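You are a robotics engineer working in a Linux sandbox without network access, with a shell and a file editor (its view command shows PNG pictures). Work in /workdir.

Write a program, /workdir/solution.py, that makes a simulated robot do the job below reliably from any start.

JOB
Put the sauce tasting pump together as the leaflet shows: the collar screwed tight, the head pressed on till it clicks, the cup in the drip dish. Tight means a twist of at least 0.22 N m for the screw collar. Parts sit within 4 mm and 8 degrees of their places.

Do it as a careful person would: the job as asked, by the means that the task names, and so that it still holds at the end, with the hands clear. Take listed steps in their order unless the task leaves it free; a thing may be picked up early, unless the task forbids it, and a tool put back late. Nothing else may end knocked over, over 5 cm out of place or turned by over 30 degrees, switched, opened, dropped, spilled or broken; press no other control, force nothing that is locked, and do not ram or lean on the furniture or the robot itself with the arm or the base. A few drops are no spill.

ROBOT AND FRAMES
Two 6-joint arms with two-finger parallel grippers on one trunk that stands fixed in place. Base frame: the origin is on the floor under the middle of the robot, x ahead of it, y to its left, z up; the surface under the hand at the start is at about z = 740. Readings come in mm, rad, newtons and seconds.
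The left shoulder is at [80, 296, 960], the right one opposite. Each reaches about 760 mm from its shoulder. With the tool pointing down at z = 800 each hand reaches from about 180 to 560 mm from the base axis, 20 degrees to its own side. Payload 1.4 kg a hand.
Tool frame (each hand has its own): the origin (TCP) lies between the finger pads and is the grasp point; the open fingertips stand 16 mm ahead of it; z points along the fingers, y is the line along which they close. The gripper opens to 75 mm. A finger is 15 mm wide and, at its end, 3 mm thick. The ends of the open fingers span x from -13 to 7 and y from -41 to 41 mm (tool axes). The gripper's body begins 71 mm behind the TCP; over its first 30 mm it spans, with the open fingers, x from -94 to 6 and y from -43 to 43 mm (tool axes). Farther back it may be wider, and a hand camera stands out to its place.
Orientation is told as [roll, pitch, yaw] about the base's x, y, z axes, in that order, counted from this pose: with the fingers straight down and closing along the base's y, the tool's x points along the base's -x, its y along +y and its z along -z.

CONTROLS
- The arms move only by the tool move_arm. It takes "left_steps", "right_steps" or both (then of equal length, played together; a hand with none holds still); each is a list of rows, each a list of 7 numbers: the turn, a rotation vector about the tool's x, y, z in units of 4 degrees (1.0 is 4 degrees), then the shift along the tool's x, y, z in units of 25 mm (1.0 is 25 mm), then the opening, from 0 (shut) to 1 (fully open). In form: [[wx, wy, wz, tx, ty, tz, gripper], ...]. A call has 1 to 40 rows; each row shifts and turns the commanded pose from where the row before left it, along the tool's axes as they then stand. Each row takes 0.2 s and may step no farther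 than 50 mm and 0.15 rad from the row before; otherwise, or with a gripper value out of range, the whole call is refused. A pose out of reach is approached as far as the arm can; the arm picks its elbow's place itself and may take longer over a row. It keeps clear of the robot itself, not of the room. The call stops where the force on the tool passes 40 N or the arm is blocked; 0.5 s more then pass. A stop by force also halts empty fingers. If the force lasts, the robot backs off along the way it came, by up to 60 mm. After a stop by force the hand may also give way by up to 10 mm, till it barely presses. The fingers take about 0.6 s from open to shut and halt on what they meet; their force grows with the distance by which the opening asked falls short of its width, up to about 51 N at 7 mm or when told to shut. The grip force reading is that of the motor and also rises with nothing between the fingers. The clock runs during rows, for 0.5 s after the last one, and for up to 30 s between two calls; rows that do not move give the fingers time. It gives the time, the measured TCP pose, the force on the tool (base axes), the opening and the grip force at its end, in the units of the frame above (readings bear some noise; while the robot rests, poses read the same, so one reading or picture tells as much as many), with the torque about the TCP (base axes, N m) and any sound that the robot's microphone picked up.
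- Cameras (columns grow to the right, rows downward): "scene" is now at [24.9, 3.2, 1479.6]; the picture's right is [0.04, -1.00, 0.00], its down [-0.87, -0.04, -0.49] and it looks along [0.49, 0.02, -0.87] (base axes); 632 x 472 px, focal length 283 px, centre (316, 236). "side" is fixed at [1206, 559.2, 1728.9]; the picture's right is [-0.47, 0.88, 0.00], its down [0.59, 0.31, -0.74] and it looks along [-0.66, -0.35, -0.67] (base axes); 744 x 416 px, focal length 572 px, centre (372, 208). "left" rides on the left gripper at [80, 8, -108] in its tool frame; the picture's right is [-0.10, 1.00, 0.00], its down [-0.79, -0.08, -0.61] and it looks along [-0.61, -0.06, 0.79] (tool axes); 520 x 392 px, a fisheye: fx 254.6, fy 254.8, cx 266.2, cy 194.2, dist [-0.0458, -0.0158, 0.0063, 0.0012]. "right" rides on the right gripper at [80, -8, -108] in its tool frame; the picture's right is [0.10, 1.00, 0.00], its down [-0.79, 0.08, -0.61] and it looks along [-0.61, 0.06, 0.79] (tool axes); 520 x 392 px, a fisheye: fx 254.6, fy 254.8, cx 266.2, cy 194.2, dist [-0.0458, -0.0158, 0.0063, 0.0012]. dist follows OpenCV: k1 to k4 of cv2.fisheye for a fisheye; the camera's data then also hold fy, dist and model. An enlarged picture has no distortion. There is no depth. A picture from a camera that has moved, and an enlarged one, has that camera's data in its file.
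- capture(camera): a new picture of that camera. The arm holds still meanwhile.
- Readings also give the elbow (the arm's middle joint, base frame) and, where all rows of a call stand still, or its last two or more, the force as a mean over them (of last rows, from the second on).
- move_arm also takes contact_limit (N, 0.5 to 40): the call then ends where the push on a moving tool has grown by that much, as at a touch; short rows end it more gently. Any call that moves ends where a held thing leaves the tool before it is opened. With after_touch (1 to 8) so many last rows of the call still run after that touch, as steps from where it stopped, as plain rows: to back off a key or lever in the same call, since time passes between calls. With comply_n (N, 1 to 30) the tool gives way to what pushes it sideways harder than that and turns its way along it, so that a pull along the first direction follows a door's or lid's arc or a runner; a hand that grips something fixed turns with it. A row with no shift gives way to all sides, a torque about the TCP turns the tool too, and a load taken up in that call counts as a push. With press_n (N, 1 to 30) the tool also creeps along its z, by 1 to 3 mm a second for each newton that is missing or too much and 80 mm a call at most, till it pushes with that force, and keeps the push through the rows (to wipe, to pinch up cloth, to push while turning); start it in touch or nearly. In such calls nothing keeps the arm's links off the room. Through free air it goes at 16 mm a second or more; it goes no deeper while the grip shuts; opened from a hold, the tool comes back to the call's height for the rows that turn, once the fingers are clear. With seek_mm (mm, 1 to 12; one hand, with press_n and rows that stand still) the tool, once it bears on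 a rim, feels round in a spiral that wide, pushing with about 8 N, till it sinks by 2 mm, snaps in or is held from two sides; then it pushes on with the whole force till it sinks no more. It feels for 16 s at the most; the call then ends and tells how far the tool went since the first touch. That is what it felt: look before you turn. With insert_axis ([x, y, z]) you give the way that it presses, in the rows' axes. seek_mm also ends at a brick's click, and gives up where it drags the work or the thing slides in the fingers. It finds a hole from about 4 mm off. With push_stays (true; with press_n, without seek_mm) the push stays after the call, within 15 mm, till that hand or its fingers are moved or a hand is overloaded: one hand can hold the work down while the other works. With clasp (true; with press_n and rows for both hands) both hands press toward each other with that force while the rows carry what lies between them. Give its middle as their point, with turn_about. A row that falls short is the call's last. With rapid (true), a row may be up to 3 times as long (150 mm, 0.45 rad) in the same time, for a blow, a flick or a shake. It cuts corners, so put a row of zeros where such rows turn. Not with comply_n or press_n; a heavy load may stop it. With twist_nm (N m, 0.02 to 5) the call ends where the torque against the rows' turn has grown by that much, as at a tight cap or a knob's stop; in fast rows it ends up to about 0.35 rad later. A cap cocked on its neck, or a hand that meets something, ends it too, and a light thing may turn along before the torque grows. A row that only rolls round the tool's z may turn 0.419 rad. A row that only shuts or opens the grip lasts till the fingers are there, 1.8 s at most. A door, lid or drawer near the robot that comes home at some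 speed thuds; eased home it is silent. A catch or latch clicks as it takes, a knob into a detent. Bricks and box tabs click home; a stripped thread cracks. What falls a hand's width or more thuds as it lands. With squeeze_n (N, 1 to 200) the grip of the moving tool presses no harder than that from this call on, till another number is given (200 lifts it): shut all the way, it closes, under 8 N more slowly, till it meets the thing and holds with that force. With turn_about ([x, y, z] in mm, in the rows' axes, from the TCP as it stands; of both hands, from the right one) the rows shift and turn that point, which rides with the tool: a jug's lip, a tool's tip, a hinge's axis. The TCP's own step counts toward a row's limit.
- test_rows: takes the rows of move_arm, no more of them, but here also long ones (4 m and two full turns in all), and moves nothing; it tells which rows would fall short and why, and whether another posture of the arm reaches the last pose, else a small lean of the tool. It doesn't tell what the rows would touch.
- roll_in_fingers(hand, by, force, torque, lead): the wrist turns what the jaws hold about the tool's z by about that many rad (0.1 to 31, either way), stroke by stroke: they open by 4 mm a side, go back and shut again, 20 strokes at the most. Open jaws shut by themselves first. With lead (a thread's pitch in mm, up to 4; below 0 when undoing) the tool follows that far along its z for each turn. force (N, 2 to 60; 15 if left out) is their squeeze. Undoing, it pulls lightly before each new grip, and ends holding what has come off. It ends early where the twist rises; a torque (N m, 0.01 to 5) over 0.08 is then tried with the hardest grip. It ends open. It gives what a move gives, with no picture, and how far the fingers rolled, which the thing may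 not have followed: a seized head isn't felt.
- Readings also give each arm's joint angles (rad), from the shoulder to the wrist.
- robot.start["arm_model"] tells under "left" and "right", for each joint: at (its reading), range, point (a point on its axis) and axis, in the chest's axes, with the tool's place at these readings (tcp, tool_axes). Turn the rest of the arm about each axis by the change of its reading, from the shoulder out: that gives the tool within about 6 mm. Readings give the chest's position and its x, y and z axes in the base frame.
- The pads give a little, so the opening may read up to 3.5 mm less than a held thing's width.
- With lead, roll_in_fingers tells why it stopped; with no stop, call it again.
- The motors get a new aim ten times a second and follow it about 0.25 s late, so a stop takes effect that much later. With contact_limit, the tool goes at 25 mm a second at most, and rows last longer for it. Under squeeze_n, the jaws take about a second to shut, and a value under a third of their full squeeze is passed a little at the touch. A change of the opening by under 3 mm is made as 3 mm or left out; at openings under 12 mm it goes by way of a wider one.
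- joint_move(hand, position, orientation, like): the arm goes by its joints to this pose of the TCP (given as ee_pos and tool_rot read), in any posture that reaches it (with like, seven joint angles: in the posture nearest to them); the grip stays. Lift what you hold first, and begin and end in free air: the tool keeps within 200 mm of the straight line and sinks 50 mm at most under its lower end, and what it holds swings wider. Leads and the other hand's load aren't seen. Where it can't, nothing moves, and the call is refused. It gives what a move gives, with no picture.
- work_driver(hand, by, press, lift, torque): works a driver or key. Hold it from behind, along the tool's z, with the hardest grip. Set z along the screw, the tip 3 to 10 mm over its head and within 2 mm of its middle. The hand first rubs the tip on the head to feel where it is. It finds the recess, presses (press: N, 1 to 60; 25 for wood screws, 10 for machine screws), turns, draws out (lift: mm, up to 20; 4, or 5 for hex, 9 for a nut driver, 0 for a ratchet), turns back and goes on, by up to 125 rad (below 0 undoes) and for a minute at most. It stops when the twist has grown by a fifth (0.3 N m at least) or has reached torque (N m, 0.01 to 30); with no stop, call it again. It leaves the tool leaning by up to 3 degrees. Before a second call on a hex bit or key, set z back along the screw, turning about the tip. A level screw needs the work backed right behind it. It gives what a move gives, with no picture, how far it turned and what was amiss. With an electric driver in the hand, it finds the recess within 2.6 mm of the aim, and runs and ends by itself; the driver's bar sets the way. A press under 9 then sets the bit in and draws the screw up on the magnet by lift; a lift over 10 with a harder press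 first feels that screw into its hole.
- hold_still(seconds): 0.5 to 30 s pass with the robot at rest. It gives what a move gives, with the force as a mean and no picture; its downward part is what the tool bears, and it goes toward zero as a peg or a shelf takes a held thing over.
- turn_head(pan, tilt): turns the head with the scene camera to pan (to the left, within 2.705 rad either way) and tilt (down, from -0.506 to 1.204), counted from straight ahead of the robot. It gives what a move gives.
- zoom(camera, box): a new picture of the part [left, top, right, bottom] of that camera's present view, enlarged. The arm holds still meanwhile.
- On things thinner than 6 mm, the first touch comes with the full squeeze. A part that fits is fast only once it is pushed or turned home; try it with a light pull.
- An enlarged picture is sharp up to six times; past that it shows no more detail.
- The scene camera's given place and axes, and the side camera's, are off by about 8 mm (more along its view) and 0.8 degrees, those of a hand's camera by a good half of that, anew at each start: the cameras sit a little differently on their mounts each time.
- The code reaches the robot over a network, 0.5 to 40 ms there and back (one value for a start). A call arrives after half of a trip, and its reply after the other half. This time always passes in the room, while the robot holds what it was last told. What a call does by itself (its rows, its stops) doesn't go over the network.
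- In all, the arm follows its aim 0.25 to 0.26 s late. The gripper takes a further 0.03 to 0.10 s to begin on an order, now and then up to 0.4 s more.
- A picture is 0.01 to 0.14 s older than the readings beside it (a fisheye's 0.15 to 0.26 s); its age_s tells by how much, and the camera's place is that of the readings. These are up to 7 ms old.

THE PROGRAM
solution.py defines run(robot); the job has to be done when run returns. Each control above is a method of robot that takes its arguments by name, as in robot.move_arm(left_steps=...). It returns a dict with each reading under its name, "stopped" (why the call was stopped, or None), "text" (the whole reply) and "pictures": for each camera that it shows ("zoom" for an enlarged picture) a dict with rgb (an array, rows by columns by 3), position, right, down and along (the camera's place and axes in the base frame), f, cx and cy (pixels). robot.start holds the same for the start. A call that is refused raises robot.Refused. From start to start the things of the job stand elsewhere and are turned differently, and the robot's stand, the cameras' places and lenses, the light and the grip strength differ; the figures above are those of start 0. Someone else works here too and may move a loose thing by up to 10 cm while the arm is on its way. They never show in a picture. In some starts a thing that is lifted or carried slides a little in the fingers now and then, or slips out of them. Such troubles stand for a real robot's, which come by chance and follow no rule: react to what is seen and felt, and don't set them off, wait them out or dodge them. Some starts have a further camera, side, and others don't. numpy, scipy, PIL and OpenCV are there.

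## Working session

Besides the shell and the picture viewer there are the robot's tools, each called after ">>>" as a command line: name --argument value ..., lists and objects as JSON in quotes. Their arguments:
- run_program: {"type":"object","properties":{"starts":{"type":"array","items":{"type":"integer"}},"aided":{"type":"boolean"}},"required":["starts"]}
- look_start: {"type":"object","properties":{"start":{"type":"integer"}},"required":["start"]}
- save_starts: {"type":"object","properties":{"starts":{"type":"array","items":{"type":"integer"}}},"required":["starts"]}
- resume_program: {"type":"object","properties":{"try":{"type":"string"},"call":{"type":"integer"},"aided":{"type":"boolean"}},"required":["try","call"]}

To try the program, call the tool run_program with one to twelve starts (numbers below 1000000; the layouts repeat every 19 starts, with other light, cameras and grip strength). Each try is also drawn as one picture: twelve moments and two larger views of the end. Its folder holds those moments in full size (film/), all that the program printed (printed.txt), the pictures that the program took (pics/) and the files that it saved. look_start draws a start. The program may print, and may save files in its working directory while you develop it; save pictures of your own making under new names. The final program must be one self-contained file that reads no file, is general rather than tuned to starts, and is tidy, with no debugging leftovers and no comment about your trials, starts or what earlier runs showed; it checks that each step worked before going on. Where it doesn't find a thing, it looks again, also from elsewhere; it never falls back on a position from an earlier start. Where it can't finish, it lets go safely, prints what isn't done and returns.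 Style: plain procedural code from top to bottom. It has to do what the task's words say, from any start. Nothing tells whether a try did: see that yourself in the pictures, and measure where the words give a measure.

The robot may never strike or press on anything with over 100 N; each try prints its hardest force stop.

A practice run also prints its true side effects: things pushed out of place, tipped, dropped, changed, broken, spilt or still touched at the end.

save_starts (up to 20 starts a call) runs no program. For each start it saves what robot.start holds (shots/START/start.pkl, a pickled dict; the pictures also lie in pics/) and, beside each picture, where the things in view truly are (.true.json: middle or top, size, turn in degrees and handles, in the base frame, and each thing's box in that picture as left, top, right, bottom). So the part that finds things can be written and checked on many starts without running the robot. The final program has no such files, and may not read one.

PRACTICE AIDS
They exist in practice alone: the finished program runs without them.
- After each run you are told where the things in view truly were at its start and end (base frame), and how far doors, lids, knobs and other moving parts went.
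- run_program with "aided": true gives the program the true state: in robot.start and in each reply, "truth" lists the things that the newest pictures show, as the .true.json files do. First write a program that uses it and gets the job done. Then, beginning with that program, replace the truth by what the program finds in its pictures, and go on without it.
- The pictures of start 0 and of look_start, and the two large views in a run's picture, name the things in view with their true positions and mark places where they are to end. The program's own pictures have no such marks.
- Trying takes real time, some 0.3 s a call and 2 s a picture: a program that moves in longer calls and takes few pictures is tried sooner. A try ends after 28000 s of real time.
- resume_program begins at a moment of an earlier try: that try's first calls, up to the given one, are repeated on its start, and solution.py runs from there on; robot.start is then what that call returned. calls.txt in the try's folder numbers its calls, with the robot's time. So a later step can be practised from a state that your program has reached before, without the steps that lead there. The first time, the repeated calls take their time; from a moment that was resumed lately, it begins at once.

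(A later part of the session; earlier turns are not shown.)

```bash
cd /workdir; cat src/d_arm.py src/e_clear.py src/f_move.py
```

```text
# ---------------------------------------------------------------- the arms

LOWEST = np.array([-2.58, -1.535, 0.33, -1.536, 0.035, -2.059])
HIGHEST = np.array([3.0, 2.059, 3.054, 1.536, 3.107, 2.059])
PARKED = np.array([-0.5, -0.1, 1.55, 1.2, np.pi / 2, 0.0])
FLANGE = spin("y", 90 * DEG) @ shift(44, 0, 166.3)
DOWN = spin("y", np.pi)
CAMERA = {hand: axes([80, 7.8 * s, -108.2], [-0.098 * s, 0.995, 0], [-0.609, -0.06 * s, 0.791])
          for hand, s in SIDE.items()}
# An arm's errors, in order: each joint's offset, sag, sine term, cosine term and play, then the camera's mount.
PLAY, PLAY_SIZE, MOUNT = slice(23, 29), 0.002, slice(29, 35)
ERROR_MEANS = np.r_[np.zeros(6), 0.001, 0.001, 0.012, 0.014, 0.014, np.zeros(24)]
ERROR_SIZES = np.r_[0.015, [0.035] * 5, 0.002, 0.002, 0.005, 0.004, 0.002, [0.015] * 12, [PLAY_SIZE] * 6,
                    [0.006] * 3, 3, 3, 7]


def links(hand, q):
    """Frames at joints 2 to 6 and of the tool, for one set of joint angles or many."""
    s, q = SIDE[hand], np.moveaxis(q, -1, 0)
    upper = shift(60, 300 * s, 960) @ spin("z", -s * q[0]) @ shift(20) @ spin("y", q[1])
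    fore = upper @ shift(z=264) @ spin("y", q[2] - np.pi / 2)
    wrist = fore @ shift(245, 0, 60) @ spin("y", q[3])
    swivel = wrist @ shift(74) @ spin("z", s * (q[4] - np.pi / 2))
    roll = swivel @ spin("x", -s * q[5])
    return upper, fore, wrist, swivel, roll, roll @ FLANGE


def solve_joints(hand, T):
    """Joint angles for tool poses; an elbow angle of zero marks a pose that is too far."""
    s, roll = SIDE[hand], T @ inv(FLANGE)
    x, y, z = np.moveaxis(spot(roll) - [60, 300 * s, 960], -1, 0)
    heading = np.arctan2(y, x)
    M = spin("z", -heading) @ roll
    pitch = np.arctan2(-M[..., 2, 0], M[..., 0, 0])
    out, up, fore = np.hypot(x, y) - 20 - 74 * np.cos(pitch), z + 74 * np.sin(pitch), np.hypot(245, 60)
    bend = np.arccos(np.clip((out ** 2 + up ** 2 - 264 ** 2 - fore ** 2) / (2 * 264 * fore), -1, 1))
    shoulder = np.pi / 2 - np.arctan2(up, out) - np.arctan2(fore * np.sin(bend), 264 + fore * np.cos(bend))
    elbow = (bend + np.arctan2(60, 245)) * (bend > 0)
    return np.stack([-s * heading, shoulder, elbow, pitch - shoulder - elbow + np.pi / 2,
                     np.pi / 2 + s * np.arcsin(np.clip(M[..., 1, 0], -1, 1)),
                     -s * np.arctan2(-M[..., 1, 2], M[..., 1, 1])], -1)


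def joint_error(hand, q, known=None):
    """True less read joint angles."""
    errors, s = (known or state.known)[hand], SIDE[hand]
    upper, fore, wrist, swivel, roll, tool = links(hand, q)
    masses = [(1.2, spot(upper, z=132)), (1.0, spot(fore, 122, 0, 30)), (0.4, spot(swivel)),
              (0.35, spot(swivel, 30)), (0.6, spot(tool, -35, 0, -85))]
    loads = [0 * q[..., 0]]
    for k, (T, axis, sign) in enumerate([(upper, 1, 1), (fore, 1, 1), (wrist, 1, 1), (swivel, 2, s), (roll, 0, -s)]):
        arm = sum(mass * (place - T[..., :3, 3]) for mass, place in masses[k:])
        loads.append(0.00981 * sign * (arm[..., 0] * T[..., 1, axis] - arm[..., 1] * T[..., 0, axis]))
    sag = np.stack(loads, -1) * np.r_[0, errors[6:11]]
    return errors[:6] + sag + np.sin(q) * errors[11:17] + np.cos(q) * errors[17:23] + errors[PLAY]


def reading(hand):
    """The tool's pose as the arm itself reckons it."""
    roll, pitch, yaw = state.reply[hand + "_tool_rot"]
    return shift(*state.reply[hand + "_ee_pos"]) @ spin("z", yaw) @ spin("y", pitch) @ spin("x", roll) @ DOWN


def joints_now(hand, known=None):
    return state.joints[hand] + joint_error(hand, state.joints[hand], known)


def as_read(hand, q):
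    return q - joint_error(hand, q - joint_error(hand, q - joint_error(hand, q)))


def tool_now(hand, known=None):
    return links(hand, joints_now(hand, known))[-1]


def camera_mount(hand, known=None):
    return CAMERA[hand] @ nudged(EYE, (known or state.known)[hand][MOUNT])


def joint_slack(hand, q):
    """How far, in rad, these true joint angles are from the nearest stop and from the wrist's dead centre."""
    read = q - joint_error(hand, q)
    slack = np.minimum(np.minimum(read - LOWEST, HIGHEST - read).min(-1), q[..., 2] - LOWEST[2])
    return np.minimum(slack, 1.3 - np.abs(q[..., 4] - np.pi / 2))


# ---------------------------------------------------------------- what is believed
# state.known holds each arm's errors, the scene camera's pose and the pose of each thing that has been found
# (in the tool frame while it is held). state.doubt is their joint covariance. Each sighting corrects them all.

SLOTS = {"left": np.arange(35), "right": np.arange(35, 70),
         **{name: 70 + 6 * k + np.arange(6) for k, name in enumerate(["scene", *SHAPES])}}


def pose_of(name, known=None):
    known = known or state.known
    if name in SIDE:
        return tool_now(name, known)
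    return tool_now(state.held[name], known) @ known[name] if name in state.held else known[name]


def camera_now(camera, known=None):
    return pose_of(camera, known) @ (camera_mount(camera, known) if camera in SIDE else EYE)


def standing_things():
    return {name: T for name, T in state.known.items() if name in SHAPES and name not in state.held}


def assume(key, value, cov):
    """Replaces a belief by a new one that is independent of all the others."""
    state.known[key] = value
    state.doubt[SLOTS[key]] = state.doubt[:, SLOTS[key]] = 0
    loosen(key, cov)


def loosen(key, cov):
    state.doubt[np.ix_(SLOTS[key], SLOTS[key])] += cov


def forget(name):
    state.known.pop(name, None)
    state.held.pop(name, None)


def shake_play(hand, travelled):
    """What was learnt about the play of a joint fades as that joint moves."""
    kept, slots = np.exp(-np.abs(travelled) / 0.03), SLOTS[hand][PLAY]
    state.known[hand][PLAY] *= kept
    state.doubt[slots] *= kept[:, None]
    state.doubt[:, slots] *= kept
    state.doubt[slots, slots] += (1 - kept ** 2) * PLAY_SIZE ** 2


def changed(value, step):
    return nudged(value, step) if value.ndim == 2 else value + step


def apparent(view, name, known=None):
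    return view.T @ inv(camera_now(view.camera, known)) @ pose_of(name, known)


def expectation(view, name):
    """Where a thing should appear in a view, and how that changes with each belief."""
    T, H = apparent(view, name), np.zeros((6, len(state.doubt)))
    for key in {view.camera, name, state.held.get(name, name)}:
        for column, step in zip(SLOTS[key], 1e-4 * np.eye(len(SLOTS[key]))):
            known = {**state.known, key: changed(state.known[key], step)}
            H[:, column] = motion_between(T, apparent(view, name, known)) / 1e-4
    return T, H


def correct(A, misfit, noise):
    """A step of the Kalman filter, for a misfit that changes with the beliefs by A."""
    total = A @ state.doubt @ A.T + noise
    gain = np.linalg.solve(total, A @ state.doubt).T
    state.known = {key: changed(value, -gain[SLOTS[key]] @ misfit) for key, value in state.known.items()}
    state.doubt -= gain @ total @ gain.T
    state.doubt = (state.doubt + state.doubt.T) / 2


def learn(view, fit, T, H):
    """Corrects all beliefs by a fit of the thing that was expected at T."""
    rows, ray = fit.rows[:, :6], fit.middle - spot(view.T)
    flaws = spread(0.3, 0.3, 0.12, 0.12, fit.middle - spot(fit.T))
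    flaws[3:, 3:] += 0.005 ** 2 * np.outer(ray, ray)
    correct(rows @ H, fit.rows @ np.r_[motion_between(fit.T, T), 1], rows @ flaws @ rows.T + np.eye(6))


def settle_upright(name, height):
    """Corrects all beliefs by the fact that a thing stands upright at this height."""
    T = pose_of(name)
    A = np.eye(len(state.doubt))[SLOTS[name][[0, 1, 5]]]
    correct(A, [-T[1, 2], T[0, 2], T[2, 3] - height], np.diag([0.1 * DEG, 0.1 * DEG, 0.15]) ** 2)
# ---------------------------------------------------------------- keeping clear

HAND_BALLS = np.array(
    [(x, y, -74, 14) for x in np.linspace(-82, -5, 5) for y in (-32, -11, 11, 32)] + [(-80, 0, -93, 19)]
    + [(-44, 0, z, 31) for z in (-100, -120, -140)] + [(x, 0, -119, 10) for x in range(-5, 70, 14)]
    + [(85, y, -118, 20) for y in (-8, 8)], float)
LINK_BALLS = [np.array(balls, float) for balls in (
    [(0, 0, 180, 55), (0, 0, 264, 60)],
    [(60, 0, 55, 55), (120, 0, 60, 48), (180, 0, 60, 48), (245, 0, 60, 50)],
    [(74, 0, 0, 42), (74, 0, 50, 42), (74, 0, 70, 42), (37, 0, 25, 42)])]
HAND_SHAPE = [block((-94, 6), (-43, 43), (-88, -57)), solid([(-170, 30), (-88, 30)], at=shift(-44)),
              block((70, 104), (-22, 22), (-134, -100)), block((-20, 70), (-10, 10), (-125, -113))]


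def hand_balls(opening):
    """Balls (x, y, z, radius) that fill the gripper, in the tool frame."""
    rows = []
    for z, count in ((14.3, 3), (9, 3), (3, 3), (-4, 4), (-12, 4), (-22, 4), (-34, 4), (-46, 4), (-59, 5)):
        edge, radius = np.interp(z, FINGER[:, 0], FINGER[:, 1]), np.interp(z, FINGER[:, 0], FINGER[:, 2]) / 2
        places = np.linspace(edge + radius, FINGER_BACK + 1 - radius, count)
        rows += [(x, side * (opening / 2 + radius), z, radius) for x in places for side in (1, -1)]
    return np.vstack([rows, HAND_BALLS])


def part_balls(name, T):
    """Balls that fill a part at T."""
    rows = []
    for pose, half, corner in HULLS[name]:
        radius = norm(half[:2] - corner) + corner
        heights = np.linspace(-half[2], half[2], int(2 * half[2] / max(radius, 6)) + 2) * 0.8
        if radius < 15:
            rows += [(*spot(T @ pose, z=z), radius) for z in heights]
        else:
            rims = [ring(z, *(half[:2] - 4), max(corner - 4, 0), 0, 0)[::6] for z in heights]
            rows += [(*point, 5) for point in carry(T @ pose, np.vstack(rims))]
    return np.array(rows)


def arm_balls(hand, q, balls):
    """Centres and radii of the balls that fill an arm, with these balls riding on its tool."""
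    frames = links(hand, q)
    centres = [carry(T, b[:, :3]) for T, b in zip((*frames[:3], frames[-1]), (*LINK_BALLS, balls))]
    return np.concatenate(centres, -2), np.concatenate([b[:, 3] for b in (*LINK_BALLS, balls)])


def riding_balls(hand):
    """The gripper's balls as it stands, and those of what it holds."""
    held = [part_balls(name, state.known[name]) for name, holder in state.held.items() if holder == hand]
    return np.vstack([hand_balls(state.width[hand]), *held])


def obstacles(skip=(), moved=None):
    """Hulls of the furniture, the robot's trunk and the known things, some skipped or taken as moved."""
    known = {**standing_things(), **(moved or {})}
    out = hulls([block((-300, 158), (-435, 435), (795, 862)), solid([(860, 45), (1560, 45)])])
    out += [(shift(60, 300 * s, 925), np.array([55, 55, 65.0]), 55) for s in (1, -1)]
    if "stand" in known:
        room = [block((290, 900), (-900, 700), (0, 350)), block((-900, 900), (-900, -680), (0, 900))]
        out += [(known["stand"] @ T, half, corner) for T, half, corner in hulls(room)]
    return out + [(T @ pose, half, corner) for name, T in known.items() if name not in skip
                  for pose, half, corner in HULLS[name]]


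def distance_to(boxes, centres, radii, horizon=60.0):
    """The least distance between each set of balls and these hulls, counted up to the horizon."""
    least = np.full(centres.shape[:-2], horizon)
    flat, each = centres.reshape(-1, 3), np.broadcast_to(radii, centres.shape[:-1]).ravel()
    for T, half, corner in boxes:
        extent = np.abs(T[:3, :3]) @ half + horizon
        near = np.flatnonzero(np.abs(flat[:, 2] - T[2, 3]) < extent[2] + each)
        near = near[(np.abs(flat[near, :2] - T[:2, 3]) < extent[:2] + each[near, None]).all(1)]
        np.minimum.at(least.reshape(-1), near // len(radii), hull_distance(T, half, corner, flat[near]) - each[near])
    return least


def clearance(hand, q, balls, boxes, other_q=None):
    """How far the arm stays from the table, these hulls and the other arm, for each set of joint angles."""
    centres, radii = arm_balls(hand, q, balls)
    least = np.minimum(distance_to(boxes, centres, radii), (centres[..., 2] - radii).min(-1) - TABLE)
    other = OTHER[hand]
    theirs, sizes = arm_balls(other, joints_now(other) if other_q is None else other_q, riding_balls(other))
    apart = cdist(centres.reshape(-1, 3), theirs[sizes > 4]) - sizes[sizes > 4]
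    return np.minimum(least, (apart.min(1).reshape(centres.shape[:-1]) - radii).min(-1) - 10)


# ---------------------------------------------------------------- moving
# state.aim holds the pose each arm was last told. The soft joints trail it, the more the harder the tool presses.

def take_reply(reply):
    state.reply = reply
    state.clicks += "heard:" in reply["text"] and "snap" in reply["text"].split("heard:")[1]
    for hand in SIDE:
        joints = solve_joints(hand, reading(hand))
        shake_play(hand, joints - state.joints.get(hand, joints))
        state.joints[hand], state.width[hand] = joints, reply[hand + "_opening"]
        if reply["stopped"] or hand not in state.aim:
            state.aim[hand] = reading(hand)


def command(name, **arguments):
    try:
        take_reply(getattr(state.robot, name)(**arguments))
    except state.robot.Refused as refusal:
        raise Trouble(f"the robot refused a call: {refusal}")


def play(hand, aims, **options):
    """Leads an arm's aim through these poses."""
    for first in range(0, len(aims), 40):
        poses = np.array([state.aim[hand], *aims[first:first + 40]])
        steps = inv(poses[:-1]) @ poses[1:]
        turns = Rotation.from_matrix(steps[:, :3, :3]).as_rotvec() / (4 * DEG)
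        rows = np.column_stack([turns, steps[:, :3, 3] / 25, np.full(len(steps), state.grip[hand])])
        command("move_arm", **{hand + "_steps": rows.tolist()}, **options)
        if state.reply["stopped"]:
            raise Trouble(f"the {hand} arm was stopped: {state.reply['stopped']}")
        state.aim[hand] = poses[-1]


def lag(hand):
    return motion_between(reading(hand), state.aim[hand])


def eased(count):
    """Shares of a move after each of its rows, starting and ending gently."""
    pace = np.minimum(np.minimum(np.arange(count), np.arange(count)[::-1]) + 1, 3)
    return np.cumsum(pace) / pace.sum()


def sweep(hand, goal):
    """Goes to these true joint angles along a straight line in joint space."""
    start, end = solve_joints(hand, state.aim[hand]), as_read(hand, goal)
    poses = links(hand, np.linspace(start, end, 21))[-1]
    pace = np.abs([norm(motion_between(A, B).reshape(2, 3), axis=1) for A, B in zip(poses, poses[1:])]).max(0)
    count = int(20 * max(pace[0] / 0.13, pace[1] / 38)) + 3
    play(hand, links(hand, start + eased(count)[:, None] * (end - start))[-1])


def way_to(hand, T):
    """The change of the reading that brings the tool to T."""
    q = solve_joints(hand, T)
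    if joint_slack(hand, q) < -0.005:
        raise Trouble(f"a place is out of the {hand} arm's reach")
    return motion_between(reading(hand), links(hand, as_read(hand, q))[-1])


def shove(hand, motion, pace=12.0):
    """Moves the aim along a straight line, by up to pace mm a row."""
    count = int(max(norm(motion[3:]) / pace, norm(motion[:3]) / 0.1) * 1.3) + 1
    play(hand, [nudged(state.aim[hand], motion * share) for share in eased(count)])


def relax(hand):
    """Takes the push out of the arm."""
    shove(hand, -lag(hand))


def reach(hand, T, within_mm=0.7):
    """Takes the tool straight to T and takes up what the soft joints leave."""
    for _ in range(10):
        motion = way_to(hand, T)
        if norm(motion[3:]) < within_mm and norm(motion[:3]) < within_mm * DEG:
            break
        shove(hand, motion)
        if norm(lag(hand)[3:]) > 12:
            relax(hand)
            raise Trouble(f"the {hand} hand met something")


def lower(hand, T, step=3.0, press=7.0):
    """Takes the tool down to T, or till it trails its aim by press mm. Returns the height that is still missing."""
    while True:
        left = spot(tool_now(hand))[2] - T[2, 3]
        if left < 0.5 or -lag(hand)[5] > press:
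            return left
        motion = way_to(hand, shift(z=left - min(step, left + 0.5)) @ T)
        motion[:5] *= 0.7
        motion[3:5] = np.clip(motion[3:5] + lag(hand)[3:5], -6, 6) - lag(hand)[3:5]
        shove(hand, motion)


def withdraw(hand, distance):
    """Backs the hand out in the plane of its fingers, along the way that gets it clearest."""
    tool, count = tool_now(hand), 120
    slants, tips = rng.normal(0, 0.3, (2, count)) * rng.random(count)
    slants += rng.choice([0, 0.5, 1], count) * np.arctan2(tool[2, 0], -tool[2, 2])
    shares = np.linspace(0, 1, 9)[:, None] * rng.choice([1, 1, 0.6, 0.35], count)
    ways = (tool @ shift(distance * shares * np.sin(slants), 0, -distance * shares * np.cos(slants))
            @ spin("y", tips * shares ** 2))
    q = solve_joints(hand, ways)
    gaps = clearance(hand, q, riding_balls(hand), obstacles())
    score = gaps[-1] + 10 * np.minimum(gaps.min(0) - gaps[0], 0) - 10 * np.abs(tips)
    best = np.argmax(score + 1000 * np.minimum(joint_slack(hand, q[1:]).min(0) - 0.02, 0))
    play(hand, links(hand, as_read(hand, q[1:, best]))[-1])


def rise(hand, height):
    """Lifts the tool by this much, or as far as the arm can."""
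    poses = shift(z=np.linspace(0, height, 8)) @ tool_now(hand)
    reachable = joint_slack(hand, solve_joints(hand, poses)) > 0
    shove(hand, way_to(hand, poses[max(np.cumprod(reachable).sum() - 1, 0)]) - lag(hand), 10)


def route(hand, goal, margin=30.0):
    """Joint angles to pass through, clear of everything known: the shortest way over random stations."""
    start, balls, boxes = joints_now(hand), riding_balls(hand), obstacles()
    ends = clearance(hand, np.array([start, goal]), balls, boxes)
    for count, scatter in ((0, 0), (120, 0.25), (250, 0.5), (400, 0.8)):
        extra = start + rng.random((count, 1)) * (goal - start) + rng.normal(0, scatter, (count, 6))
        nodes = np.vstack([start, goal, extra, PARKED])
        good = (joint_slack(hand, nodes) > 0.05) & (clearance(hand, nodes, balls, boxes) > margin)
        nodes = np.vstack([nodes[:2], nodes[2:][good[2:]]])
        weights = [1.5, 1.5, 1.2, 0.8, 0.6, 0.4]
        lengths, cleared = cdist(nodes * weights, nodes * weights) + 0.1, set()
        for _ in range(1 + count):
            before = shortest_path(lengths, indices=1, return_predecessors=True)[1]
            way = [0]
            while way[-1] != 1 and before[0] >= 0:
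                way.append(before[way[-1]])
            legs = [leg for leg in zip(way, way[1:]) if leg not in cleared]
            if before[0] < 0:
                break
            if not legs:
                return nodes[way[1:]]
            a, b = legs[0]
            line = np.linspace(nodes[a], nodes[b], int(lengths[a, b] / 0.05) + 3)
            from_ends = cdist(spot(links(hand, line)[-1]), spot(links(hand, nodes[:2])[-1]))
            needed = np.minimum(margin, (np.minimum(ends, 0.6 * ends) - 1 + 0.15 * from_ends).min(1))
            if (clearance(hand, line, balls, boxes) > needed).all():
                cleared.add((a, b))
            else:
                lengths[a, b] = lengths[b, a] = 0
    raise NoWay(f"there is no clear way for the {hand} arm")


def travel(hand, goal, margin=30.0):
    if np.abs(joints_now(hand) - goal).max() > 0.03:
        for station in route(hand, goal, margin):
            sweep(hand, station)


def park():
    for hand in sorted(SIDE, key=lambda hand: -tool_now(hand)[2, 3]):
        travel(hand, PARKED)


def set_fingers(hand, opening, squeeze=200):
    """Opens the fingers to so many mm, or shuts them with a squeeze of so many newtons."""
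    state.grip[hand] = min(opening / 75, 1.0)
    play(hand, [state.aim[hand]] * 3, squeeze_n=squeeze)
```

```bash
cd /workdir; cat src/h_plan.py src/i_hand.py
```

```text
# ---------------------------------------------------------------- choosing how to hold a part

def seat(on, at, entry, turn=15, fall=0.0, slack=3.5, lean=4.0):
    """Where a part belongs on another.

    The part first meets anything entry mm over the place where it is let go, and drops by fall from there. It fits
    again after a turn by so many degrees, and counts as seated within slack mm of its height and lean degrees.
    """
    return Record(on=on, at=at, entry=entry, turn=turn, fall=fall, slack=slack, lean=lean * DEG)


SEATS = {
    "jar": seat("stand", shift(z=9.5), 30, turn=90, slack=6),
    "barrel": seat("jar", shift(z=7.1), 98),
    "ball": seat("barrel", shift(z=58.4), 0, fall=62.6, slack=15, lean=90),
    "spring": seat("barrel", shift(z=57.4), 17, fall=37.6, slack=12, lean=20),
    "piston": seat("barrel", shift(z=93), 19, slack=5, lean=9),
    "collar": seat("jar", shift(z=102.7), 65),
    "head": seat("piston", shift(z=53.5), 14, turn=360, lean=6),
    "dish": seat("stand", shift(-73.4, 0, 9.5) @ spin("z", 90 * DEG), 5, turn=180, slack=2.2, lean=3),
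    "cup": seat("dish", shift(z=3.2), 13),
}
HOVER, LIFT, RELEASE = 16.0, 70.0, 9.0


def grip(width, heights, pad, squeeze, azimuths=range(360), slide=0.0, walls=(0,), tilt=125, room=20, cost=0.0):
    """A way to hold a part where it is this wide.

    The pads' point (x, z) goes to a height on its axis or on a wall so far off it, and may slide along flat sides.
    """
    return Record(width=width, heights=heights, pad=(pad[0], 0, pad[1]), squeeze=squeeze, azimuths=list(azimuths),
                  slide=slide, walls=walls, tilt=tilt, opening=min(width + room, 75), cost=cost, grasps=None)


GRIPS = {
    "jar": [grip(56, (62, 74), (-3, 4), 30, range(0, 360, 90)), grip(42.5, (96, 99), (-2, 6), 30, room=24, cost=0.3)],
    "barrel": [grip(27, (109, 111.5), (-1, 10), 30, room=17), grip(26.2, (66, 80), (-1, 9), 30, room=17)],
    "ball": [grip(12, (0, 0), (0, 11.5), 10, tilt=40, room=16)],
    "spring": [grip(18, (30, 32), (-2, 8), 10, room=18), grip(18, (27, 31), (0, 11), 10, room=18, cost=0.2)],
    "piston": [grip(11, (50, 58), (-2, 7), 25), grip(11, (32, 45), (0, 12), 25, cost=0.2)],
    "collar": [grip(51.4, (11, 13), (-3, 8), 30)],
    "head": [grip(38, (28, 28), (-2, 8), 40)],
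    "dish": [grip(52, (13, 15), (-0.5, 11.5), 15, (0, 180), 17), grip(60, (13, 15), (-0.5, 11.5), 15, (90, 270), 14),
             grip(2, (12, 13), (-0.5, 11.5), 15, (0, 180), 12, (-24.7, 24.7), cost=0.15),
             grip(2, (12, 13), (-0.5, 11.5), 15, (90, 270), 9, (-28.7, 28.7), cost=0.15)],
    "cup": [grip(44, (33, 35), (-2, 8), 4)],
}


def seat_of(name):
    """A part's pose when it is fitted; the head's spout points to the dish."""
    T = pose_of(SEATS[name].on) @ SEATS[name].at
    return axes(spot(T), -pose_of("stand")[:3, 0], UP) if name == "head" else T


def turned_copies(name, T):
    """The poses of a part that serve as well as T."""
    copies = T @ spin("z", np.arange(0, 360, SEATS[name].turn) * DEG)
    return copies @ spin("y", rng.uniform(-0.6, 0.6, len(copies))) if name == "ball" else copies


def release_poses(name):
    return turned_copies(name, shift(z=SEATS[name].fall) @ seat_of(name))


def grasps_of(name, hold, count=6000):
    """Tool poses in a part's frame at which the fingers touch it with their pads only."""
    if hold.grasps is None:
        slides, tilts = rng.uniform(-1, 1, (2, count))
        grasps = (shift(z=rng.uniform(*hold.heights, count)) @ spin("z", rng.choice(hold.azimuths, count) * DEG)
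                  @ shift(slides * hold.slide, rng.choice(hold.walls, count)) @ spin("y", tilts * hold.tilt * DEG)
                  @ DOWN @ inv(shift(*hold.pad)))
        balls = hand_balls(hold.width + 6)
        hold.grasps = grasps[distance_to(HULLS[name], carry(grasps, balls[:, :3]), balls[:, 3], 5.0) > 2.3]
    return hold.grasps


def awkwardness(hand, tools, rises, opening, boxes):
    """How near the arm comes to its stops or to touching anything on a vertical line over each tool pose.

    Zero is ideal; from 1 on it will not do.
    """
    q, balls = solve_joints(hand, shift(z=np.array(rises))[:, None] @ tools), hand_balls(opening)
    balls[:, 3] += np.clip(-balls[:, 2] / 15, 0, 6)
    cost = np.exp((0.045 - joint_slack(hand, q).min(0)) / 0.08) + (tools[:, 2, 1] / 0.25) ** 2
    good = np.flatnonzero(cost < 1.6)
    good = good[np.argsort(cost[good] > 1, kind="stable")]
    cost[good[300:]], good = 9, good[:300]
    cost[good] += np.exp((0.5 - clearance(hand, q[:, good], balls, boxes, PARKED).min(0)) / 3)
    return cost


def drawbacks(name, hand, start, grasps):
    """Counts against grasps whose camera would see the part end on, and against those like one that failed."""
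    cost = 0.5 * np.exp((unit(spot(grasps @ CAMERA[hand]) - MIDDLES[name])[:, 2] - 1) / 0.06)
    for failed_name, failed_hand, failed in state.failed:
        if (failed_name, failed_hand) == (name, hand):
            cost += 0.7 * (((start @ grasps)[:, :3, :3] * failed[:3, :3]).sum((1, 2)) > 2.6)
    return cost


def best_carry(name, start, goals, entry):
    """The easiest way to take a part from a pose to one of these goals: a hand, a grasp and the goal; or None."""
    best, least, first = None, np.inf, 5 if name == "ball" else 0
    for hold in GRIPS[name]:
        for hand in SIDE:
            grasps = grasps_of(name, hold)
            grasps = grasps[joint_slack(hand, solve_joints(hand, start @ grasps)) > 0.045]
            grasps = grasps[np.abs((start @ grasps)[:, 2, 1]) < 0.25]
            grasps = grasps[(joint_slack(hand, solve_joints(hand, goals[:, None] @ grasps)) > 0.045).any(0)]
            picking = awkwardness(hand, start @ grasps, (first, 12, 30, LIFT), hold.opening, obstacles(moved={name: start}))
            costs = np.where(picking < 1, picking + hold.cost + drawbacks(name, hand, start, grasps), np.inf)
            for k in np.argsort(costs)[:120]:
                if costs[k] < least:
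                    rises = (0, entry / 2, entry + HOVER)
                    placing = awkwardness(hand, goals @ grasps[k], rises, hold.width + RELEASE, obstacles([name]))
                    if placing.min() < 1 and costs[k] + placing.min() < least:
                        least = costs[k] + placing.min()
                        best = Record(hand=hand, hold=hold, grasp=grasps[k], goal=goals[placing.argmin()], cost=least)
    return best


def free_places(name, count=3000):
    """Poses in which a part can rest on a free stretch of the table, the upright and the roomy ones first."""
    x, y, _ = carry(pose_of("stand"), rng.uniform([-170, -380, 0], [60, 380, 0], (count, 3))).T
    rests = np.array([rest_poses(name, rest, 360)[0] for rest in RESTS[name] if rest[2] != -1])
    places = shift(x, y) @ spin("z", rng.uniform(0, 2 * np.pi, count)) @ rng.choice(rests, count)
    balls = part_balls(name, EYE)
    room = distance_to(obstacles([name]), carry(places, balls[:, :3]), balls[:, 3], 45.0)
    order = np.argsort(np.abs(x - 370) / 10 + rng.normal(0, 8, count) - room - 10 * places[:, 2, 2])
    return places[order[room[order] > 12]]


def plan_carry(name):
    """A carry straight to the part's seat, or else to a place on the table from which there is one."""
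    plan = best_carry(name, pose_of(name), release_poses(name), SEATS[name].entry)
    if plan:
        return plan, True
    options = []
    for place in free_places(name)[:80]:
        first = best_carry(name, pose_of(name), turned_copies(name, place), 15)
        if first:
            second = best_carry(name, place, release_poses(name), SEATS[name].entry)
            options.append((first.cost + (second.cost if second else 10), first))
        if sum(cost < 10 for cost, _ in options) > 3:
            break
    if not options:
        forget(name)
        raise Trouble(f"no hand can get at the {name}")
    return min(options, key=lambda option: option[0])[1], False


# ---------------------------------------------------------------- taking and setting down

def nudge_allowance(name, across):
    """How a standing thing may have been shifted and turned since it was seen."""
    return spread(across / 7, across / 2, across, across / 7, middle_of(name) - spot(pose_of(name)))


def slip_allowance(name):
    """How a held part may have slid in the fingers since it was seen."""
    root = lever(spot(state.known[name]) - [0, 0, 8]) * [1 * DEG, 4 * DEG, 2 * DEG, 2, 0.5, 2]
    return root @ root.T


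def still_held(name):
    """Whether the fingers are still apart and their camera sees the part between them."""
    hand = state.held[name]
    if state.width[hand] < state.hold.width - 6:
        return False
    view = photograph(hand, middle_of(name), size_of(name) + 15)
    return recognise(view, name, slip_allowance(name)) or recognise(view, name, 9 * slip_allowance(name))


def close_on(name, plan):
    """Closes the fingers on a part by the planned grasp, looking at it on the way down."""
    hand, state.hold = plan.hand, plan.hold
    set_fingers(hand, plan.hold.opening)
    travel(OTHER[hand], PARKED)
    travel(hand, solve_joints(hand, shift(z=LIFT) @ pose_of(name) @ plan.grasp))
    for height in (LIFT, 35, 14):
        reach(hand, shift(z=height) @ pose_of(name) @ plan.grasp, 1.0)
        view = photograph(hand, middle_of(name), size_of(name) + 10 + height / 3)
        if recognise(view, name, nudge_allowance(name, height / 20)) is False:
            if name not in state.fitted:
                forget(name)
            raise Trouble(f"the {name} is not where it was")
    reach(hand, shift(z=12) @ pose_of(name) @ plan.grasp)
    missing = lower(hand, pose_of(name) @ plan.grasp)
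    note("take: missing", missing, "lag", lag(hand)[3:])
    if missing > 4:
        raise Trouble(f"the fingers do not get down to the {name}")
    recognise(photograph(hand, middle_of(name), size_of(name) + 10), name)
    set_fingers(hand, 0, plan.hold.squeeze)
    note("width", state.width[hand], "force", state.reply[hand + "_grip_force"])
    if abs(state.width[hand] - plan.hold.width + 1) > 4:
        raise Trouble(f"the fingers missed the {name}")
    held = inv(tool_now(hand)) @ pose_of(name)
    note("grasp off", motion_between(EYE, held @ plan.grasp) / ([DEG] * 3 + [1] * 3))
    state.held[name] = hand
    assume(name, shift(y=-spot(held @ plan.grasp)[1]) @ held, np.zeros((6, 6)))
    loosen(name, slip_allowance(name) + spread(1.5, 1.5, 0.3, 0.3, [0, 0, 8] - spot(held)))


def over_seat(name):
    return name in state.known and norm((middle_of(name) - spot(seat_of(name), *MIDDLES[name]))[:2]) < 25


def lift_clear(name):
    """Lifts a held part clear of the table, or of its seat."""
    to_hover = seat_of(name)[2, 3] + SEATS[name].fall + SEATS[name].entry + HOVER - pose_of(name)[2, 3]
    rise(state.held[name], max(to_hover if over_seat(name) else TABLE + LIFT + 20 - middle_of(name)[2], 5))


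def let_go(name):
    hand, T = state.held[name], pose_of(name)
    relax(hand)
    set_fingers(hand, max(state.width[hand] + RELEASE, 14))
    forget(name)
    assume(name, T, spread(2, 2, 2, 2, T[:3, :3] @ MIDDLES[name]))
    withdraw(hand, 50)


def easiest_goal(name, goals, entry):
    """The one of these poses to which the hand can bring its part most easily as it holds it now."""
    hand = state.held[name]
    costs = awkwardness(hand, goals @ inv(state.known[name]), (0, entry / 2, entry + HOVER),
                        state.width[hand] + RELEASE, obstacles())
    note("goal cost", costs.min())
    if costs.min() > 2.2:
        raise Trouble(f"the {name} lies badly in the fingers")
    return goals[costs.argmin()]


def set_down(name, places):
    """Puts a held part on the table at one of these places."""
    hand, goal = state.held[name], easiest_goal(name, places, 15)
    travel(hand, solve_joints(hand, shift(z=30) @ goal @ inv(state.known[name])))
    if not still_held(name):
        raise Trouble(f"the {name} slipped away")
    reach(hand, shift(z=9) @ goal @ inv(state.known[name]))
    lower(hand, shift(z=-4) @ goal @ inv(state.known[name]))
    let_go(name)
    state.finder[name] = "scene"
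    if not recognise(photograph(hand, middle_of(name), size_of(name) + 25), name, nudge_allowance(name, 4)):
        forget(name)


def fetch(name):
    """Gets a part into a hand that can fit it, by way of another place on the table if need be."""
    for _ in range(4):
        if over_seat(name):
            park()
        else:
            check_table(name)
        plan, direct = plan_carry(name)
        note("plan", plan.hand, direct, plan.cost, plan.hold.width, np.degrees(np.arccos(-(pose_of(name) @ plan.grasp)[2, 2])))
        state.failed.append((name, plan.hand, pose_of(name) @ plan.grasp))
        close_on(name, plan)
        lift_clear(name)
        if not still_held(name):
            raise Trouble(f"the {name} slipped away")
        if direct:
            return
        set_down(name, turned_copies(name, plan.goal))
    raise Trouble(f"the {name} cannot be turned to suit its seat")


# ---------------------------------------------------------------- fitting

def watch(name, cameras, point):
    """Measures by sight how a held part stands to the thing that it goes onto."""
    base, seen = SEATS[name].on, set()
    for camera in cameras:
        view = photograph(camera, point, 70)
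        for thing, allowance in ((base, nudge_allowance(base, 0.5)), (name, slip_allowance(name))):
            if thing in seen:
                recognise(view, thing)
            elif recognise(view, thing, allowance) or recognise(view, thing, 16 * allowance):
                seen.add(thing)
    return len(seen) == 2


def tool_over_seat(name, turn, height):
    """The tool's pose that holds a part so high over its place of release; the collar starts over the piston's stem."""
    T = shift(z=SEATS[name].fall + height) @ seat_of(name) @ turn
    if name == "collar" and height > 20:
        T[:2, 3] = spot(pose_of("piston"), z=66)[:2]
    return T @ inv(state.known[name])


def post_observer(name, turn, point):
    """Brings the free hand's camera to where it sees a point from the side. Returns the cameras that look on."""
    hand = state.held[name]
    own = unit((point - spot(camera_now(hand))) * [1, 1, 0])
    directions = carry(spin("z", np.radians([55, 90, 125, -55, -90, -125])), [own - 0.5 * UP])[:, 0]
    coming = [solve_joints(hand, tool_over_seat(name, turn, h)) for h in (SEATS[name].entry / 2, -25 * (name == "head"))]
    with suppress(NoWay):
        look_from(OTHER[hand], point, directions, 170, 20, coming)
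        return hand, OTHER[hand]
    return hand, "scene"


def press_head():
    """Pushes the head straight down till it clicks; the soft arm pushes the harder the farther its aim is ahead."""
    hand, clicks = state.held["head"], state.clicks
    set_fingers(hand, 0)
    start = tool_now(hand)
    while state.clicks == clicks and -lag(hand)[5] < 120 and state.reply[hand + "_contact_force"][2] < 36:
        motion, trail = 0.9 * way_to(hand, shift(z=tool_now(hand)[2, 3] - start[2, 3]) @ start), lag(hand)
        shove(hand, motion + 5 * (trail / -trail[5] if -trail[5] > 14 else np.r_[0, 0, 0, -UP]))
    note("press", lag(hand)[3:], state.reply[hand + "_contact_force"], state.clicks - clicks)
    for _ in range(8):
        if norm(lag(hand)[3:]) > 5:
            shove(hand, -0.6 * lag(hand))
    if state.clicks == clicks:
        raise Trouble("the head does not click")


def fit_part(name):
    """Brings a held part over its seat, lines it up by sight, lowers it till it bears and lets go."""
    hand, place = state.held[name], SEATS[name]
    turn = inv(shift(z=place.fall) @ seat_of(name)) @ easiest_goal(name, release_poses(name), place.entry)
    travel(OTHER[hand], PARKED)
    travel(hand, solve_joints(hand, tool_over_seat(name, turn, place.entry + HOVER)))
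    if not still_held(name):
        raise Trouble(f"the {name} slipped away")
    mouth = spot(seat_of(name)) + (place.fall + place.entry) * UP
    cameras = post_observer(name, turn, mouth + 10 * UP)
    for height in (HOVER, 7, 5, 5, 5):
        reach(hand, tool_over_seat(name, turn, place.entry + height), 0.5)
        if not watch(name, cameras, mouth + 10 * UP):
            raise Trouble(f"the {name} cannot be lined up with the {place.on}")
        off = motion_between(pose_of(name), tool_over_seat(name, turn, place.entry + height) @ state.known[name])
        note("off", off / ([DEG] * 3 + [1] * 3))
        if height < HOVER and norm(off[3:5]) < 0.7 and norm(off[:3]) < 2 * DEG:
            break
    reach(hand, tool_over_seat(name, turn, place.entry + 4), 0.4)
    if name != "collar" or lower(hand, tool_over_seat(name, turn, 25)) < 1:
        lower(hand, tool_over_seat(name, turn, 0 if place.fall else -5))
    note("fit: lag", lag(hand)[3:])
    watch(name, cameras, mouth if place.fall or name == "head" else mouth - 0.3 * place.entry * UP)
    off = motion_between(shift(z=place.fall) @ seat_of(name) @ turn, pose_of(name))
    note("fit: off", off / ([DEG] * 3 + [1] * 3))
    if off[5] > {"head": 14, "ball": 6, "spring": 10}.get(name, place.slack + 1) or norm(off[3:5]) > 7:
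        raise Trouble(f"the {name} is stuck short of its seat")
    if name == "head":
        press_head()
    let_go(name)


def inspect(name):
    """Looks at a fitted part and at what it sits on from two sides, or down the barrel. Returns whether it is there."""
    base, sightings, sunk = SEATS[name].on, 0, SEATS[name].fall > 0
    loosen(base, nudge_allowance(base, 3 if sunk else 0.7))
    for attempt, hand in enumerate([*SIDE] * 2):
        point = spot(pose_of(base), z=105) if sunk or name == "barrel" else middle_of(name)
        direction = (0, 0, -1) if sunk else (0.7 - 0.25 * attempt * (attempt > 1), -0.7 * SIDE[hand], -0.7)
        with suppress(NoWay):
            if sunk:
                travel(OTHER[hand], PARKED)
            look_from(hand, point, [direction], 150 if sunk else 190)
            view = photograph(hand, point, 35 if sunk else 60 if name == "barrel" else 85)
            recognise(view, base)
            if sunk:
                assume(name, seat_of(name), spread(2, 30, 1.2, 1.5))
                sightings += bool(recognise(view, name, strict=0.3 if name == "ball" else 0.08))
            else:
                sightings += bool(recognise(view, name) or recognise(view, name, spread(5, 5, 4, 8)))
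        if sightings == 2 - sunk:
            break
    return sightings > 0


def is_seated(name):
    if not inspect(name):
        forget(name)
        return False
    off = inv(seat_of(name)) @ pose_of(name)
    note("in seat", motion_between(EYE, off) / ([DEG] * 3 + [1] * 3))
    return (abs(spot(off, *MIDDLES[name])[2] - MIDDLES[name][2]) < SEATS[name].slack and norm(spot(off)[:2]) < 7
            and off[2, 2] > np.cos(SEATS[name].lean))


def misplacement(name):
    """The level shift, and for the head the turn, that would bring a fitted part to the very middle of its seat."""
    height = 100 if name == "barrel" else 0
    gap = (spot(seat_of(name), z=height) - spot(pose_of(name), z=height)) * [1, 1, 0]
    if name == "head":
        return np.r_[0, 0, motion_between(pose_of(name), seat_of(name))[2], 0, 0, 0]
    return np.r_[0, 0, 0, gap]


def straighten(name):
    """Slides the barrel or the cup to the middle of its seat, or turns the head's spout to the dish."""
    limit = {"barrel": 1.2, "cup": 2.0, "head": 1.0}[name]
    for attempt in range(4):
        loosen(name, nudge_allowance(name, 2))
        if not inspect(name):
            raise Trouble(f"the {name} is no longer in its place")
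        off = misplacement(name)
        note("misplaced", name, off / ([DEG] * 3 + [1] * 3))
        if norm(off[3:]) + abs(off[2]) / (4 * DEG) < limit * (1 + 0.25 * attempt):
            return
        plan = best_carry(name, pose_of(name), nudged(pose_of(name), off)[None], 0)
        if not plan:
            raise Trouble(f"no hand can set the {name} straight")
        close_on(name, plan)
        for _ in range(2):
            reach(plan.hand, nudged(pose_of(name), misplacement(name)) @ inv(state.known[name]), 0.4)
            watch(name, [plan.hand], spot(tool_now(plan.hand), z=10))
        let_go(name)
    raise Trouble(f"the {name} does not stay straight")
```

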